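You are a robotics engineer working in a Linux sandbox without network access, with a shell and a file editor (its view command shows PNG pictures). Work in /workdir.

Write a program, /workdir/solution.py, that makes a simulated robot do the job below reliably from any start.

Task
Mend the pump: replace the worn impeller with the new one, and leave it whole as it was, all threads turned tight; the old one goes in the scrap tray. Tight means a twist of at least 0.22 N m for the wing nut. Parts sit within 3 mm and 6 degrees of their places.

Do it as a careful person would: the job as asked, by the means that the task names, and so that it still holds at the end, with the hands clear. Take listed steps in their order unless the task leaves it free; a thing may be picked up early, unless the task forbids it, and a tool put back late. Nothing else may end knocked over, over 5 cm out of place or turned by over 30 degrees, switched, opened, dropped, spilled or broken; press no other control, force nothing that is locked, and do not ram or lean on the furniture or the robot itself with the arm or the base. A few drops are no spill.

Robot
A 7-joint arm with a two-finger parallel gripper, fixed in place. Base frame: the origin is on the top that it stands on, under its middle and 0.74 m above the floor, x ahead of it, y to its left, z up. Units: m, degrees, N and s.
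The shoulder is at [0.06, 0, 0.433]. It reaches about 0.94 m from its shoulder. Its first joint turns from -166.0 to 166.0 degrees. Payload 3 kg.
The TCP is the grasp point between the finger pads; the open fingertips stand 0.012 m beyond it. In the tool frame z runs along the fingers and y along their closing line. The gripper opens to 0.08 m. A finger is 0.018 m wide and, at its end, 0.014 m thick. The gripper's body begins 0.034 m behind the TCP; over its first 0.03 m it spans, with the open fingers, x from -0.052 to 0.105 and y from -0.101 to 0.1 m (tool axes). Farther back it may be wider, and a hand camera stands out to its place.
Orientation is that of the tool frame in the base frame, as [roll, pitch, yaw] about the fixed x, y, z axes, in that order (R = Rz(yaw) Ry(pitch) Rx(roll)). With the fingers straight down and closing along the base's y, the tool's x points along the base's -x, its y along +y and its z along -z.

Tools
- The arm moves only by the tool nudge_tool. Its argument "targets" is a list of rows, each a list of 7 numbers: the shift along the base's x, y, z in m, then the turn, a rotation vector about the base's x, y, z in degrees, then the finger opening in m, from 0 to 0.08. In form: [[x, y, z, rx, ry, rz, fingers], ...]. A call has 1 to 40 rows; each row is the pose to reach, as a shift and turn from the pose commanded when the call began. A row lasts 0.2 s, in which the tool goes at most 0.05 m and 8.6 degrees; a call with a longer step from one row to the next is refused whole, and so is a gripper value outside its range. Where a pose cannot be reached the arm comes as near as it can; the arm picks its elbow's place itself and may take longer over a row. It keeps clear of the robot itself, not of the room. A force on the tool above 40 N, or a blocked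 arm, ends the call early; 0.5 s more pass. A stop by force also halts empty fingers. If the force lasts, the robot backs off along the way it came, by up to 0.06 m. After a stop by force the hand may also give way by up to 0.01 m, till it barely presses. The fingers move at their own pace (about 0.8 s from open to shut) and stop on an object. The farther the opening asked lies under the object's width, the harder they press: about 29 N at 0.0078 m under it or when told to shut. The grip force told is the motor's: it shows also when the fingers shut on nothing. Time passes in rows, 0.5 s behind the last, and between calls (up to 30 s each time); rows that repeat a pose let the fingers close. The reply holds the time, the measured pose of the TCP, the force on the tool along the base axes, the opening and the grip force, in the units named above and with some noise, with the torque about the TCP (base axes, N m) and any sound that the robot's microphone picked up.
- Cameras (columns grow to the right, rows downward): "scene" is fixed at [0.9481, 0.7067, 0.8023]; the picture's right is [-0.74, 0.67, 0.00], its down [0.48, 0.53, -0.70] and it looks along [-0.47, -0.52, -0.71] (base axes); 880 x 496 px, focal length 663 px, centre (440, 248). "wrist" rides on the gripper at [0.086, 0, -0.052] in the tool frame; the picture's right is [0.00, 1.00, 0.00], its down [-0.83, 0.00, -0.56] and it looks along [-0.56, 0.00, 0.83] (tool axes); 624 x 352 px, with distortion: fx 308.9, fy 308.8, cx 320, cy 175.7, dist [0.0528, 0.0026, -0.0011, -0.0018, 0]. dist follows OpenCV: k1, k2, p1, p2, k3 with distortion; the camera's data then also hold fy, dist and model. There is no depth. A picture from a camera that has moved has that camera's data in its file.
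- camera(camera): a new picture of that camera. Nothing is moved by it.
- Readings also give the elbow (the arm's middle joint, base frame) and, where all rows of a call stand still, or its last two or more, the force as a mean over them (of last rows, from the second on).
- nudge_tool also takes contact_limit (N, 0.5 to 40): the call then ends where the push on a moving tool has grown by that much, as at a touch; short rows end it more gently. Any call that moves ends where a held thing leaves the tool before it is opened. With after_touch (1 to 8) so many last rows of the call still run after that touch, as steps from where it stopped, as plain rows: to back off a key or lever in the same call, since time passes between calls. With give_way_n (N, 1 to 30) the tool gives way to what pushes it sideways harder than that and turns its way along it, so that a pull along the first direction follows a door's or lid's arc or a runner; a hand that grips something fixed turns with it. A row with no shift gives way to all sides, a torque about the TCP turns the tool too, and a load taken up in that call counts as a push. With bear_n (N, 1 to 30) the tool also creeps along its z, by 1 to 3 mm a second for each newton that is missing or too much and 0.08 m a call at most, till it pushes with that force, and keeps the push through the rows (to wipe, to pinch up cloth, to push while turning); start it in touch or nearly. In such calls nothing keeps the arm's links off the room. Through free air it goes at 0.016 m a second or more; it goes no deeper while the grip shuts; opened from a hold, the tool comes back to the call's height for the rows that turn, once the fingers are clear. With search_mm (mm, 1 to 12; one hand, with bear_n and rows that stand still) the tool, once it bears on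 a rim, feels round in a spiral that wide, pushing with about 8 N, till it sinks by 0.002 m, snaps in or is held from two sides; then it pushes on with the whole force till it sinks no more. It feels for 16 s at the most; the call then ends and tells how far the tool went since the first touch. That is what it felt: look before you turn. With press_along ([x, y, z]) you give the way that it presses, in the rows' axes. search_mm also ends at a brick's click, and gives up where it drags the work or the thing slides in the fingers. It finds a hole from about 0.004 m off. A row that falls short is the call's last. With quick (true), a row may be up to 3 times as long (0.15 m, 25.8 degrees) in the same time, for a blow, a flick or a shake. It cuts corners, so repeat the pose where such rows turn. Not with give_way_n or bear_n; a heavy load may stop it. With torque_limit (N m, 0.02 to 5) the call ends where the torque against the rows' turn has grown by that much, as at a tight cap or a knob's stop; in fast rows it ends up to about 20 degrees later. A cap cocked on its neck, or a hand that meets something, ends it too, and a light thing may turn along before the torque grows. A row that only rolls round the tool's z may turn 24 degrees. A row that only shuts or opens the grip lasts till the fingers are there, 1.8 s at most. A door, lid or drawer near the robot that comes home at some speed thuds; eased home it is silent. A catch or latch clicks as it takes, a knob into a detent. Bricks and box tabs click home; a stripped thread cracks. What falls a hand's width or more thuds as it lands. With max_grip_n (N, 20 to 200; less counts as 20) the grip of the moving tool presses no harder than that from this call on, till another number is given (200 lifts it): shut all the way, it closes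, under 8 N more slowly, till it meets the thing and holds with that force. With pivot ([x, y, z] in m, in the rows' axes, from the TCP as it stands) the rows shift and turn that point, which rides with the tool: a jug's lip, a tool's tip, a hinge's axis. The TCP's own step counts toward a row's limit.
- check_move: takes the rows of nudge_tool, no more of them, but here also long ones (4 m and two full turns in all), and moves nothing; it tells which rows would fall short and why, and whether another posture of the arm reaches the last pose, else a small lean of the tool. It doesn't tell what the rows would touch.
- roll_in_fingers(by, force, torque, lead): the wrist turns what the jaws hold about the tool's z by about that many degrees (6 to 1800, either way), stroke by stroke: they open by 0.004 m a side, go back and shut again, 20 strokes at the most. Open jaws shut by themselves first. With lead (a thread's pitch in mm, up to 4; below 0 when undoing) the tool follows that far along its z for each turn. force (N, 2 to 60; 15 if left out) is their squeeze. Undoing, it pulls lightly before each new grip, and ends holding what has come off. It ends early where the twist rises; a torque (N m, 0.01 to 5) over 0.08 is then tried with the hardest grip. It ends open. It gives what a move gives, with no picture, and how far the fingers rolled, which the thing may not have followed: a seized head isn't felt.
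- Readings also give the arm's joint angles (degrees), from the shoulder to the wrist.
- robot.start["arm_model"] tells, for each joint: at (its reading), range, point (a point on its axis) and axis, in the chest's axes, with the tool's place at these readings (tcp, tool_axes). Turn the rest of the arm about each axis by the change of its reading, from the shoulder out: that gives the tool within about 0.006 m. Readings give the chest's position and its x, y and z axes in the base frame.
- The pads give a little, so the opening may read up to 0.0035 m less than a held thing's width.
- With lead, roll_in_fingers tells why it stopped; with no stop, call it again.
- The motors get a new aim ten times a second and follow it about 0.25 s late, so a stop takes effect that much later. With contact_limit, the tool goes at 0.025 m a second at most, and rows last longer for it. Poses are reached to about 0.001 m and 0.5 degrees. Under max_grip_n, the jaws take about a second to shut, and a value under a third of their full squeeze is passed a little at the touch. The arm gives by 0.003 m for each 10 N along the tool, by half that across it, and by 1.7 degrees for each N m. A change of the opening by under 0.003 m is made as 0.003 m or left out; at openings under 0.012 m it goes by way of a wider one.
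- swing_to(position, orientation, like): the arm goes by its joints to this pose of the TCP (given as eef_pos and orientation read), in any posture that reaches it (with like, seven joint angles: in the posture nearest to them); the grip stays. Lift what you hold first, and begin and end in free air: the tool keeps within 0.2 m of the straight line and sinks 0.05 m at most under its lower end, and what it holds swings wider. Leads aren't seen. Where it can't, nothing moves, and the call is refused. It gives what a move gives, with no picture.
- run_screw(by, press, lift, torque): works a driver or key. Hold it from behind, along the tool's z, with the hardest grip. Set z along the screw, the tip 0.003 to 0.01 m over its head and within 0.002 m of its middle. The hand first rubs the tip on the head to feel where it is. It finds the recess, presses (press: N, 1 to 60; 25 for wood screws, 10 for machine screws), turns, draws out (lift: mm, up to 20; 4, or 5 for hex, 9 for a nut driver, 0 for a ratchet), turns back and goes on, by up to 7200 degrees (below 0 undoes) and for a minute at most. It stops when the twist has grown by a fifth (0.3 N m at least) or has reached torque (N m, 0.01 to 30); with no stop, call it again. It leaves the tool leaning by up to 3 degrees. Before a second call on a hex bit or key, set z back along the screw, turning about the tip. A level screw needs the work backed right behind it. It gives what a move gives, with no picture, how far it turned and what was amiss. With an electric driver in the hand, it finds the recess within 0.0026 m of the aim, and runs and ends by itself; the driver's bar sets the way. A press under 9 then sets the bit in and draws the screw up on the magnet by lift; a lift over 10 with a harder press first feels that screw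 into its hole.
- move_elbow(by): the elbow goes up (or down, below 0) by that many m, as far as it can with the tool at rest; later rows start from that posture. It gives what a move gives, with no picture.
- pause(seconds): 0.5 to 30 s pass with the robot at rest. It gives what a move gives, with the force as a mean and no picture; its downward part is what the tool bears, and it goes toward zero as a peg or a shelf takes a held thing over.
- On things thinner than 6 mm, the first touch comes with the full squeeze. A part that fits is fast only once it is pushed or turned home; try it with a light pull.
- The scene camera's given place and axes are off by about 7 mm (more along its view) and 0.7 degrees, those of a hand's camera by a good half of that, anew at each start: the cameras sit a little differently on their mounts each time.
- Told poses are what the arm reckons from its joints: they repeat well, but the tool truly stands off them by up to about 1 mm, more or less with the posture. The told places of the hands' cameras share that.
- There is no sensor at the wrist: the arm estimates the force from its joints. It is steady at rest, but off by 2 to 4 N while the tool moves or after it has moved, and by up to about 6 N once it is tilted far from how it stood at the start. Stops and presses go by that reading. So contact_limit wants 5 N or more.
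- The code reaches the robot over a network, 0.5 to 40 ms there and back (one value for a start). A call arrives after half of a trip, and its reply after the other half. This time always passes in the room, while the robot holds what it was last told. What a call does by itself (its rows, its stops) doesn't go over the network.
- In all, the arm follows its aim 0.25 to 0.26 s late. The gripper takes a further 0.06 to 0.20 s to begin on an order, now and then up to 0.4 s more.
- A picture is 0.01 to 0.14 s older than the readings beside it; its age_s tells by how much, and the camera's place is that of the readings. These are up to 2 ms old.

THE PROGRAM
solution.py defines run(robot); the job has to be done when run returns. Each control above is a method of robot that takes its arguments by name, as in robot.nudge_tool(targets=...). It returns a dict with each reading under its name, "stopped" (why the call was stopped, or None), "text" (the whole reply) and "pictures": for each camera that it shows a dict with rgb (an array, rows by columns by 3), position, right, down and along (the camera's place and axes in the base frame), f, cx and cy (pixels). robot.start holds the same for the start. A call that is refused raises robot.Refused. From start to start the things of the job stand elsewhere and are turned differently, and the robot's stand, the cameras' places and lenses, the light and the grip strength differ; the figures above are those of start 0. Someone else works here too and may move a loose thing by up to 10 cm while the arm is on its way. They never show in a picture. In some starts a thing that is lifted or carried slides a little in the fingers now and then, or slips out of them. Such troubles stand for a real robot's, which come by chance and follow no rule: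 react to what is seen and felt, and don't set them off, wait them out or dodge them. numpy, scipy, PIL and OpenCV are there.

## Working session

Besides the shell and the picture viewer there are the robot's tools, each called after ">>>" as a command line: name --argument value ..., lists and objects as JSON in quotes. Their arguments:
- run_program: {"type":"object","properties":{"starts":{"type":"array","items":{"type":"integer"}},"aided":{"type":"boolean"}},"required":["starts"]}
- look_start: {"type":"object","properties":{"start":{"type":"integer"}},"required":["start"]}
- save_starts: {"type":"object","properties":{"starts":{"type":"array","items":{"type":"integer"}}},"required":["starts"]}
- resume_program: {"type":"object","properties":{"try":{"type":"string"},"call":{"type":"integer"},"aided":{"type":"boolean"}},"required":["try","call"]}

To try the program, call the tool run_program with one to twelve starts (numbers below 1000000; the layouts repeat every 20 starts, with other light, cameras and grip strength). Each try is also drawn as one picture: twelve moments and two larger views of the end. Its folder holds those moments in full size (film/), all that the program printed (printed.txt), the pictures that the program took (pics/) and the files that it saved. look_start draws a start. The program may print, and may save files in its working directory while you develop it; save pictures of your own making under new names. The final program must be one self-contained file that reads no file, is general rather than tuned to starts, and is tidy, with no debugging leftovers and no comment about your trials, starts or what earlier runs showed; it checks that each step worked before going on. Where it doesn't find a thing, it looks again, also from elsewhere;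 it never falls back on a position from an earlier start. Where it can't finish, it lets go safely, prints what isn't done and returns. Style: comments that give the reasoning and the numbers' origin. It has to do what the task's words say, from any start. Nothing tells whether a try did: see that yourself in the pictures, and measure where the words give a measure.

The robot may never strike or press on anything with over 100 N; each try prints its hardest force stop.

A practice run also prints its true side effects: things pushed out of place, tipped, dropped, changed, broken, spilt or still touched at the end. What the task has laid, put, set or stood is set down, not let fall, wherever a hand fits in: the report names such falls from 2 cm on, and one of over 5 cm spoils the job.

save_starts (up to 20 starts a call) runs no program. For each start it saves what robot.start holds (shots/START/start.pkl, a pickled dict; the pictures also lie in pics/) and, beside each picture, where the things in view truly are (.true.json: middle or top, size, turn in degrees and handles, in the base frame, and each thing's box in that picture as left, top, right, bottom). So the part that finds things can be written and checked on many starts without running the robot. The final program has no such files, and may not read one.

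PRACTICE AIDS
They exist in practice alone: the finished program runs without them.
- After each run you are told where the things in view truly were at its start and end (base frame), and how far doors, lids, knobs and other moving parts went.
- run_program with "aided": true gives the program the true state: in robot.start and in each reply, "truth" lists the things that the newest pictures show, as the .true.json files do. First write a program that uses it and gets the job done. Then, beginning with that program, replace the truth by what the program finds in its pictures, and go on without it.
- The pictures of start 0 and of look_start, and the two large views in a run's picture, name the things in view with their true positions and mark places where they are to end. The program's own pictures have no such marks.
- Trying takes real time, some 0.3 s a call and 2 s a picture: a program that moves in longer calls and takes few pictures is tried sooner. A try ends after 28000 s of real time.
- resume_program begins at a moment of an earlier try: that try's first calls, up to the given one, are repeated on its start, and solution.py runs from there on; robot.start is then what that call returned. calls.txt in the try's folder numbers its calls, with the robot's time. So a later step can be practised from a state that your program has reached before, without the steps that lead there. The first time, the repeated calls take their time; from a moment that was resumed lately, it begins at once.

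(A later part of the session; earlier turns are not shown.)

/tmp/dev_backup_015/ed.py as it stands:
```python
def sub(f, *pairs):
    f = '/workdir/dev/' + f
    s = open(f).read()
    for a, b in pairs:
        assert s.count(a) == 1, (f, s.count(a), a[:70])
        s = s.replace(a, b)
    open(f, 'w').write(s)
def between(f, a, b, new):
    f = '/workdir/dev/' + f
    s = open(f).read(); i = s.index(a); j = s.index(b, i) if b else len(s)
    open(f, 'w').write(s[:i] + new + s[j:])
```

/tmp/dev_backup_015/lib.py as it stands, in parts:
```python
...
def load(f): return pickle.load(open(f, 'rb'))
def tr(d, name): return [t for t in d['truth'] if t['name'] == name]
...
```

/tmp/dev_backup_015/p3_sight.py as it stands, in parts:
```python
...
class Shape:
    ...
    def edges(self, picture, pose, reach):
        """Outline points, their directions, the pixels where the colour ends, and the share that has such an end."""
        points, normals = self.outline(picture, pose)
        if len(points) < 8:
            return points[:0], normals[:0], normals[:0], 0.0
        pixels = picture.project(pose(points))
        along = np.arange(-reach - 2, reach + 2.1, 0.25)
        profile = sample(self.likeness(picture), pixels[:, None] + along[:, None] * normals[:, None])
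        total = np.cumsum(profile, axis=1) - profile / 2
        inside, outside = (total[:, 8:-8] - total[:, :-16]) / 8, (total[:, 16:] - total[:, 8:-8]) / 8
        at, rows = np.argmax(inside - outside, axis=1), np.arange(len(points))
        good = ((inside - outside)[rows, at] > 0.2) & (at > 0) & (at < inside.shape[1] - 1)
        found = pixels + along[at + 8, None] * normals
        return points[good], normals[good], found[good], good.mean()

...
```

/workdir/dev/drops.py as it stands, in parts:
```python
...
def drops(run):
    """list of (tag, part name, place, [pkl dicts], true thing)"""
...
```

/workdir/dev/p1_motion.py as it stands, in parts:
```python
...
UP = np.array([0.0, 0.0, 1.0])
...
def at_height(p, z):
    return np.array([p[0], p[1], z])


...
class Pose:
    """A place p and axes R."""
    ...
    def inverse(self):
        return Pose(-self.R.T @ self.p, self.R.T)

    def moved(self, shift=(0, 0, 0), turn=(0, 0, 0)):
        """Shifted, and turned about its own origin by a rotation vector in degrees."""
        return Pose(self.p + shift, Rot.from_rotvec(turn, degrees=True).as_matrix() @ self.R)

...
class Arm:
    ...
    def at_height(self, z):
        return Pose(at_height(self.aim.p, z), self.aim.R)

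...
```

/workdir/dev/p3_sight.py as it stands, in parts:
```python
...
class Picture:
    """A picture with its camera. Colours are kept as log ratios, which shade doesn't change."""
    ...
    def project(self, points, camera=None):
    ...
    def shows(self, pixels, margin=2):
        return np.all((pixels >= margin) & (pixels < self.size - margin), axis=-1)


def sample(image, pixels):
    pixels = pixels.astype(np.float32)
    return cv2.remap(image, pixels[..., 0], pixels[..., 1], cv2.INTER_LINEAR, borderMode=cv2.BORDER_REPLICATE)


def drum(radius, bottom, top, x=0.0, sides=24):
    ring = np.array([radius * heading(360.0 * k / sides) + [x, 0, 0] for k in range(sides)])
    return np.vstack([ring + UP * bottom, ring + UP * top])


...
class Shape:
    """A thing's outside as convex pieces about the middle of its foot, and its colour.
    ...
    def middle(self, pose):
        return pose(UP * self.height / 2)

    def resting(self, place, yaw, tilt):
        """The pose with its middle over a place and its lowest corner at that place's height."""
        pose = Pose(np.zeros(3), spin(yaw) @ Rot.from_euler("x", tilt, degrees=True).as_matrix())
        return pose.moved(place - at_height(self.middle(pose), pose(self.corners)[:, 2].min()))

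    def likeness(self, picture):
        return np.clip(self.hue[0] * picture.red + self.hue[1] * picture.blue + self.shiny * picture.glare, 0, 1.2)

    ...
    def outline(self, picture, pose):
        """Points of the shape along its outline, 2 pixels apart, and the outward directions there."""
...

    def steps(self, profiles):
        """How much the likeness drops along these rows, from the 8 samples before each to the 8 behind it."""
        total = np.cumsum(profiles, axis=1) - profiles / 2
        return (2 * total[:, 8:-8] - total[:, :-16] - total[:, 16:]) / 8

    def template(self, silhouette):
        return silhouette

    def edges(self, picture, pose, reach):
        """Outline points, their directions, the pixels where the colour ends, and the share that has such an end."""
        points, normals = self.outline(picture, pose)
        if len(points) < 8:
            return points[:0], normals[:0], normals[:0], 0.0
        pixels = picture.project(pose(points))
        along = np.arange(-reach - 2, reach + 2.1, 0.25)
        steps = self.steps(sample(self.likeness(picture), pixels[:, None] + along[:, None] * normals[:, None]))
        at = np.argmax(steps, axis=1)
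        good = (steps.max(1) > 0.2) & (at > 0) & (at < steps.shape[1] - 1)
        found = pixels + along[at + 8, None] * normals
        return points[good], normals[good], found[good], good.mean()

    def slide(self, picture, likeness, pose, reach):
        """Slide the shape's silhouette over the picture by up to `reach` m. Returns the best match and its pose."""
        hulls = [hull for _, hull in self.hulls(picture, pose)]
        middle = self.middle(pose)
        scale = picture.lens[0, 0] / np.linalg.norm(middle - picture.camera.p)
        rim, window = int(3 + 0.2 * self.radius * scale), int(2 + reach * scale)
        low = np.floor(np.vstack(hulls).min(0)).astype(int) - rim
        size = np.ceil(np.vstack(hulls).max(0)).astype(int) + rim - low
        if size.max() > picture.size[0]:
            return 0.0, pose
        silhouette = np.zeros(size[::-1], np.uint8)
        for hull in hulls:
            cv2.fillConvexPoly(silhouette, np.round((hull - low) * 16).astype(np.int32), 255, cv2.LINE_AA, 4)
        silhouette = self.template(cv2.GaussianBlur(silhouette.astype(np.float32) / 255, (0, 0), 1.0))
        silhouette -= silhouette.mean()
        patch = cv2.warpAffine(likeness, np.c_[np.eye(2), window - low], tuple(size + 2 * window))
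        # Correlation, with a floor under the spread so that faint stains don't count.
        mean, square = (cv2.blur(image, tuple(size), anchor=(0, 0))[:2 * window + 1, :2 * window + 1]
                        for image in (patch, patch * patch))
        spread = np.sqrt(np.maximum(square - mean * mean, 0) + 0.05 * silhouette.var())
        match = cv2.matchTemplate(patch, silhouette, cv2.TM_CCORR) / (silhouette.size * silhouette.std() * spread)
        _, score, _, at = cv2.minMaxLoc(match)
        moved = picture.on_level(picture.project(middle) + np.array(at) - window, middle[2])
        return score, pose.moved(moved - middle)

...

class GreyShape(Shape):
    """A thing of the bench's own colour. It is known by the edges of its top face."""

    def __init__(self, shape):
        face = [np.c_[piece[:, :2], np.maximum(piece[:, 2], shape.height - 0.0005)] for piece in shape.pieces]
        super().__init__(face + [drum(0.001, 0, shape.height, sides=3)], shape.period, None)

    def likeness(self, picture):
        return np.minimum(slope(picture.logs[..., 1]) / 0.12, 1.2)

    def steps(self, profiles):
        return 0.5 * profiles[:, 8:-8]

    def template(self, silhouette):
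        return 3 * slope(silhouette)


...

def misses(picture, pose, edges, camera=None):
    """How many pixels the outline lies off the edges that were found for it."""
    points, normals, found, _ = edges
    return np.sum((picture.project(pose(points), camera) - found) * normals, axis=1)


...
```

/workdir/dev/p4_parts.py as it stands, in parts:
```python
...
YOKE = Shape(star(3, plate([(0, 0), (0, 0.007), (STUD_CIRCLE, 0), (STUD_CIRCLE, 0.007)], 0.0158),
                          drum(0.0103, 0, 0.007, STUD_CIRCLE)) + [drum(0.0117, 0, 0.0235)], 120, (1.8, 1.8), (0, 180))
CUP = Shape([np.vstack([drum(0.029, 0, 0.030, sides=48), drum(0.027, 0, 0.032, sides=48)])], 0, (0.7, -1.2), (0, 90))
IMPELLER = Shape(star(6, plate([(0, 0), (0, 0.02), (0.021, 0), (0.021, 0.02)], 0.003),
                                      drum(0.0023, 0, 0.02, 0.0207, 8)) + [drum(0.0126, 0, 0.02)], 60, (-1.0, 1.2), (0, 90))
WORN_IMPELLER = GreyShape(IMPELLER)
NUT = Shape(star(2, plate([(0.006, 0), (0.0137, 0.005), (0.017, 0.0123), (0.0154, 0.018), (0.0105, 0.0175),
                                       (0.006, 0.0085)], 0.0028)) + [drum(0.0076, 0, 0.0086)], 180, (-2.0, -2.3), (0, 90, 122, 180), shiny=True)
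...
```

```bash
cd /workdir/dev; python - <<'E'
exec(open('ed.py').read())
between('p3_sight.py','class GreyShape','def misses(picture','')
sub('p3_sight.py',
('''        steps = self.steps(sample(self.likeness(picture), pixels[:, None] + along[:, None] * normals[:, None]))
        at = np.argmax(steps, axis=1)
        good = (steps.max(1) > 0.2) & (at > 0) & (at < steps.shape[1] - 1)
''','''        profile = sample(self.likeness(picture), pixels[:, None] + along[:, None] * normals[:, None])
        total = np.cumsum(profile, axis=1) - profile / 2
        drop = (2 * total[:, 8:-8] - total[:, :-16] - total[:, 16:]) / 8   # from 2 pixels inside to 2 outside
        at = np.argmax(drop, axis=1)
        good = (drop.max(1) > 0.2) & (at > 0) & (at < drop.shape[1] - 1)
'''),
("self.template(cv2.GaussianBlur(silhouette.astype(np.float32) / 255, (0, 0), 1.0))","cv2.GaussianBlur(silhouette.astype(np.float32) / 255, (0, 0), 1.0)"))
between('p3_sight.py','    def steps(self','    def edges(self','')
sub('p4_parts.py',("\nWORN_IMPELLER = GreyShape(IMPELLER)",""))
E
cat > /tmp/fall.py <<'E'
exec(open('/workdir/dev/lib.py').read())
import time,sys
A=load('/tmp/drops.pkl'); cal=load('/tmp/cal016.pkl')
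def grain(pic):
    if not hasattr(pic,'_g'):
        gx,gy=cv2.Sobel(pic.logs,-1,1,0)/8,cv2.Sobel(pic.logs,-1,0,1)/8
        xx,yy,xy=(gx*gx).mean(-1),(gy*gy).mean(-1),(gx*gy).mean(-1)
        pic._g=cv2.GaussianBlur(np.dstack([xx-yy,2*xy])/(xx+yy+0.03**2)[...,None],(0,0),0.8)
    return pic._g
def agreement(S,pic,pose,shifts,colour):
    pts,n=S.outline(pic,pose)
    if len(pts)<20: return np.zeros(len(shifts))
    m=S.middle(pose); uv=pic.project(pose(pts))+(pic.project(m+shifts)-pic.project(m))[:,None]
    v=sample(grain(pic),uv); s=v[...,0]*(n[:,0]**2-n[:,1]**2)+v[...,1]*2*n[:,0]*n[:,1]
    if colour:
        if not hasattr(pic,'_l'): pic._l=S.likeness(pic)
        s=s*np.clip(sample(pic._l,uv-1.5*n)/0.5,0,1)
    return (s*pic.shows(uv)).mean(1)
def scan(S,pics,places,tilts,colour):
    g=np.arange(-0.025,0.0251,0.0017); shifts=np.array([[x,y,0] for x in g for y in g]); hits=[]
    for place in places:
        if colour:
            ok=0
            for q in pics:
                if not hasattr(q,'_l'): q._l=S.likeness(q)
                uv=q.project((place+UP*S.height/2+shifts)[None]); ok+=((sample(q._l,uv)>0.6)&q.shows(uv)).sum()>12
            if ok<2: continue
        for tilt in tilts:
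            period=360 if tilt%180 else S.period
            best=(0,None)
            for yaw in np.arange(0,period,np.clip(0.2/S.radius,4,15)) if period else [0]:
                pose=S.resting(place,yaw,tilt); sc=np.sort([agreement(S,q,pose,shifts,colour) for q in pics],axis=0)[-2:].mean(0)
                k=np.argmax(sc)
                if sc[k]>best[0]: best=(sc[k],pose.moved(shifts[k]))
            if best[1]: hits.append(best)
    return sorted(hits,key=lambda h:-h[0])
def settle(S,pics,pose,colour):
    Z=np.zeros((1,3)); f=lambda p:np.sort([agreement(S,q,p,Z,colour)[0] for q in pics])[-2:].mean()
    best=f(pose)
    for size in (2,1,0.5):
        for _ in range(12):
            m=S.middle(pose); turn=np.degrees(0.001/S.radius)
            c=[pose.moved(s*size*0.001*e) for e in np.eye(3) for s in(-1,1)]
            for e in np.eye(3):
                for s in(-1,1):
                    p=pose.moved(turn=s*size*turn*e); c.append(p.moved(m-S.middle(p)))
            v=[f(p) for p in c]
            if max(v)<=best: break
            best,pose=max(v),c[int(np.argmax(v))]
    return best,pose
def one(d):
    S={'nut':NUT,'yoke':YOKE,'cup':CUP,'impeller':IMPELLER}[d['name'].split()[-1]]; colour=S is not IMPELLER
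    mp,mR,w,qp,qR=cal[d['run']]; pics=[Picture(x['pic'],Pose(mp,mR),w) for x in d['ds']]; P=d['P']; B=P.inverse()
    t=time.time(); near=np.array(d['true']['centre']) if d['true'] else d['place']; near=near+[0.013,0.02,0]
    cells=[at_height(near,0)+[x,y,0] for x in np.arange(-0.1,0.11,0.05) for y in np.arange(-0.1,0.11,0.05)]
    places=[]
    for c in cells:
        x,y,_=np.abs(B(c))
        if x>0.075 or y>0.045: places.append(c)
        if x<0.125 and y<0.095: places.append(c+UP*0.018)
        if np.hypot(x,y)<0.07: places+= [c+UP*z for z in ((0.066,0.081) if S is IMPELLER else (0.06,0.1) if S is not YOKE else (0.093,0.111))]
    hits=scan(S,pics,places,S.tilts,colour); t1=time.time()-t
    others=[np.array(x['centre']) for e in d['ds'] for x in tr(e,'wing nut') if d['true'] and np.linalg.norm(np.array(x['centre'])-d['true']['centre'])>0.004] if S is NUT else []
    hits=[h for h in hits if all(np.linalg.norm(S.middle(h[1])-o)>0.012 for o in others)]
    res=sorted([(*settle(S,pics,h[1],colour),h[0]) for h in hits[:6]],key=lambda h:-h[0])
    out='%s %s %s true %s %.0f+%.0fs'%(d['run'][9:],d['tag'],d['name'].split()[-1],d['true'] and (d['true']['centre'],d['true']['tilt']),t1,time.time()-t-t1)
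    u=[]
    for h in res:
        if all(np.linalg.norm(h[1].p-k[1].p)>0.012 or abs(h[1].tilt-k[1].tilt)>20 for k in u): u.append(h)
    for h in u[:2]: out+=' | %.2f(%.2f) %s t%.0f'%(h[0],h[2],np.round(S.middle(h[1])*1000-(np.array(d['true']['centre'])*1000 if d['true'] else 0)).astype(int),h[1].tilt)
    return out
if __name__=='__main__':
    from multiprocessing import Pool
    cv2.setNumThreads(1)
    D=[d for d in A if sys.argv[1] in d['name'] and (d['tag']=='path' or 'imp' in d['name'])]
    with Pool(2) as p:
        for o in p.imap(one,D): print(o,flush=True)
E
for k in imp nut; do timeout 280 python /tmp/fall.py $k; done
```

```text
1 path impeller true ([0.611, -0.021, 0.036], 87) 27+3s | 0.67(0.57) [-62  80  -2] t90 | 0.62(0.58) [-57  80 -16] t89
2 path impeller true ([0.637, -0.134, 0.01], 0) 16+4s | 0.61(0.40) [-61  93   7] t82 | 0.52(0.51) [-60  97  30] t81
3 seat impeller true None 31+3s | 0.48(0.36) [515  51  18] t95 | 0.48(0.42) [360 109  15] t82
4 seat impeller true ([0.483, 0.118, 0.091], 19) 31+2s | 0.52(0.42) [ 49 -66 -69] t85 | 0.48(0.39) [-40 -66 -71] t85
6 path impeller true ([0.47, 0.483, 0.015], 167) 19+4s | 0.53(0.46) [-78 -90   5] t85 | 0.49(0.40) [72 39  7] t89
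7 path impeller true None 36+4s | 0.68(0.53) [345 429  34] t86 | 0.65(0.58) [341 424  20] t94
9 seat impeller true None 29+2s | 0.52(0.47) [310 454  18] t81 | 0.47(0.45) [177 401  38] t90
10 seat impeller true None 31+2s | 0.56(0.44) [448 305  10] t5 | 0.46(0.44) [414 159  22] t90
11 seat impeller true ([0.479, 0.17, 0.091], 8) 32+2s | 0.53(0.41) [ 53 -68 -71] t87 | 0.50(0.46) [-68 -10 -73] t96
11 path impeller true ([0.829, 0.124, 0.014], 0) 14+3s | 0.46(0.44) [  3 -17   8] t91 | 0.43(0.41) [-35 -35   7] t89
0 path nut true ([0.574, 0.204, 0.025], 122) 3+1s | 0.70(0.55) [ 0  0 -1] t123 | 0.55(0.33) [ 0  0 -4] t72
1 path nut true ([0.567, 0.09, 0.027], 0) 3+1s | 0.55(0.40) [1 0 1] t0 | 0.46(0.30) [  2   1 -10] t169
1 path nut true ([0.546, 0.019, 0.025], 122) 6+1s | 0.65(0.44) [ 0 -1  0] t119 | 0.41(0.34) [ -4   2 -19] t124
2 path nut true ([0.644, 0.135, 0.009], 0) 2+1s | 0.59(0.52) [1 1 0] t3 | 0.52(0.39) [127 -40  -1] t14
2 path nut true ([0.716, 0.068, 0.009], 0) 3+1s | 0.72(0.54) [2 0 0] t4 | 0.53(0.50) [57 28  0] t7
3 path nut true ([0.517, 0.144, 0.027], 0) 1+1s | 0.52(0.45) [0 0 2] t3 | 0.51(0.41) [0 1 1] t168
3 path nut true ([0.632, 0.053, 0.009], 0) 4+1s | 0.76(0.73) [0 0 0] t0 | 0.64(0.35) [ 3 -2 -5] t116
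4 path nut true ([0.616, 0.123, 0.007], 122) 3+1s | 0.69(0.60) [ 0 -1  0] t125 | 0.64(0.61) [ 0 -1 -1] t86
4 path nut true ([0.631, -0.024, 0.007], 122) 3+1s | 0.71(0.62) [ 0  0 -1] t125 | 0.52(0.37) [1 2 2] t18
4 path nut true ([0.563, 0.046, 0.027], 0) 4+1s | 0.54(0.45) [0 0 0] t0 | 0.40(0.35) [ 0 -1 -4] t176
5 path nut true ([0.529, 0.098, 0.115], 0) 4+1s | 0.25(0.20) [ -87   15 -106] t8 | 0.24(0.21) [-21   7 -46] t10
6 path nut true ([0.304, 0.443, 0.115], 0) 3+1s | 0.35(0.28) [-53  32 -94] t126 | 0.32(0.29) [-54  31 -90] t83
7 path nut true ([0.312, 0.613, 0.008], 90) 1+1s | 0.57(0.42) [-2  0 -1] t92 | 0.37(0.34) [ 1 -2 -1] t120
7 path nut true ([0.278, 0.566, 0.007], 122) 2+1s | 0.68(0.56) [ 0 -2  0] t129 | 0.34(0.29) [-2 -7 -1] t114
7 path nut true ([0.379, 0.322, 0.007], 122) 4+1s | 0.71(0.54) [0 0 0] t122 | 0.54(0.45) [0 2 3] t3
9 path nut true ([0.252, 0.554, 0.027], 0) 3+1s | 0.55(0.43) [0 1 0] t9 | 0.41(0.35) [ 0  0 -6] t173
9 path nut true ([0.254, 0.548, 0.027], 0) 3+1s | 0.56(0.45) [0 1 1] t4 | 0.42(0.34) [ 0  2 -3] t169
9 path nut true ([0.259, 0.42, 0.115], 0) 12+1s | 0.46(0.31) [  -9  131 -100] t159 | 0.40(0.29) [-2 -1 -2] t7
10 path nut true ([0.555, 0.336, 0.009], 180) 1+1s | 0.62(0.54) [1 2 0] t178 | 0.41(0.32) [ 4  4 -3] t135
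10 path nut true ([0.546, 0.129, 0.027], 0) 11+1s | 0.55(0.48) [0 0 0] t7 | 0.47(0.37) [ 2 -1 -2] t168
11 path nut true ([0.424, 0.266, 0.009], 0) 3+1s | 0.52(0.32) [-2  2 -4] t158 | 0.49(0.40) [-2  0  2] t8
11 path nut true ([0.385, 0.267, 0.009], 0) 2+1s | 0.51(0.40) [-1  0  1] t7 | 0.45(0.24) [37 -3 10] t5
11 path nut true ([0.442, 0.195, 0.11], 0) 4+1s | 0.49(0.31) [-1  0  2] t4 | 0.32(0.21) [ 35  15 -81] t24
```

```bash
cd /workdir/dev; python - <<'E'
s=open('/tmp/fall.py').read()
s=s.replace("def grain(pic):","IMPELLER=Shape([np.c_[p[:,:2],np.maximum(p[:,2],0.0195)] for p in IMPELLER.pieces]+[drum(0.001,0,0.02,sides=3)],60,None)\ndef grain(pic):")
open('/tmp/fall.py','w').write(s)
E
for k in imp yoke cup; do timeout 280 python /tmp/fall.py $k; done
```

```text
1 path impeller true ([0.611, -0.021, 0.036], 87) 4+3s | 0.22(0.20) [-21  19 -28] t2 | 0.21(0.19) [ 22  17 -28] t4
2 path impeller true ([0.637, -0.134, 0.01], 0) 2+3s | 0.54(0.40) [ 0  0 -2] t1 | 0.25(0.24) [  3 -20   0] t5
3 seat impeller true None 4+2s | 0.59(0.43) [429 118  86] t6 | 0.23(0.20) [445 125  30] t5
4 seat impeller true ([0.483, 0.118, 0.091], 19) 4+2s | 0.48(0.40) [ 1 -1  0] t9 | 0.28(0.24) [  0   2 -16] t0
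6 path impeller true ([0.47, 0.483, 0.015], 167) 3+4s | 0.53(0.35) [ 1  1 -2] t9 | 0.24(0.21) [64 36 -5] t8
7 path impeller true None 5+2s | 0.58(0.42) [443 550  10] t6 | 0.24(0.23) [251 400  91] t15
9 seat impeller true None 4+2s | 0.55(0.55) [222 458  92] t4 | 0.37(0.32) [219 460  74] t0
10 seat impeller true None 4+2s | 0.63(0.52) [481 170  76] t1 | 0.62(0.51) [449 305   9] t3
11 seat impeller true ([0.479, 0.17, 0.091], 8) 4+2s | 0.57(0.51) [-2  0  0] t8 | 0.36(0.25) [ -3   5 -11] t2
11 path impeller true ([0.829, 0.124, 0.014], 0) 2+2s | 0.54(0.49) [-2  0 -4] t6 | 0.26(0.18) [ -9 -16  -4] t10
1 path yoke true ([0.597, -0.007, 0.028], 13) 12+3s | 0.72(0.61) [  7   9 -17] t167 | 0.68(0.53) [ 9  9 -8] t3
2 path yoke true ([0.596, -0.056, 0.012], 0) 9+3s | 0.81(0.54) [13 -8  0] t0 | 0.76(0.41) [ 13  -7 -15] t179
3 path yoke true ([0.559, 0.038, 0.02], 16) 14+4s | 0.69(0.57) [ 5 15 -2] t7 | 0.67(0.55) [ 4 14 -9] t173
4 path yoke true ([0.658, 0.273, 0.012], 180) 14+4s | 0.74(0.61) [ -7 -12   0] t179 | 0.68(0.42) [ -6 -11  14] t1
6 path yoke true ([0.3, 0.378, 0.105], 0) 24+2s | 0.63(0.39) [-10  10   0] t1 | 0.25(0.21) [-7 11 -4] t175
7 path yoke true ([0.421, 0.384, 0.025], 16) 15+5s | 0.80(0.54) [-9 10  4] t15 | 0.63(0.54) [-10  12 -10] t173
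8 path yoke true ([0.487, 0.152, 0.124], 0) 23+2s | 0.62(0.34) [ 0 14  0] t1 | 0.56(0.30) [  0  14 -17] t179
9 path yoke true ([0.331, 0.536, 0.024], 14) 15+4s | 0.76(0.56) [ 2 14 -4] t13 | 0.67(0.48) [  1  11 -22] t171
10 path yoke true ([0.577, 0.214, 0.041], 27) 17+4s | 0.58(0.45) [ 1 10 -9] t14 | 0.51(0.46) [ -2   9 -30] t174
11 path yoke true ([0.495, 0.157, 0.108], 18) 47+5s | 0.61(0.31) [-1 15  2] t16 | 0.46(0.27) [ 1 16 -8] t167
1 path cup true ([0.613, -0.026, 0.024], 162) 15+1s | 0.73(0.56) [  7  -6 -10] t13 | 0.57(0.50) [-2 -2  4] t85
2 path cup true ([0.528, 0.092, 0.092], 46) 18+1s | 0.32(0.28) [-2 -6  3] t84 | 0.30(0.25) [-13  -6 -15] t8
3 path cup true None 9+1s | 0.73(0.61) [664 138  16] t8 | 0.53(0.38) [714 107  32] t94
4 path cup true ([0.652, -0.061, 0.016], 0) 5+1s | 0.68(0.24) [ 2 -2 -3] t8 | 0.40(0.26) [-91 140  -1] t87
6 path cup true ([0.449, 0.421, 0.025], 159) 9+1s | 0.64(0.36) [ 2 -2 -4] t12 | 0.50(0.43) [ 7 -2 -1] t96
7 path cup true ([0.52, 0.534, 0.016], 180) 5+1s | 0.65(0.51) [0 0 2] t2 | 0.49(0.34) [ 21  -3 -12] t12
9 path cup true None 6+0s | 0.65(0.55) [-13 420  10] t17 | 0.54(0.46) [ -8 421  24] t89
10 path cup true None 23+1s | 0.59(0.34) [573  49  20] t13 | 0.41(0.34) [575  52  25] t84
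11 path cup true ([0.653, 0.035, 0.028], 90) 7+1s | 0.65(0.60) [-1  1  0] t90 | 0.41(0.40) [101  88   1] t88
```

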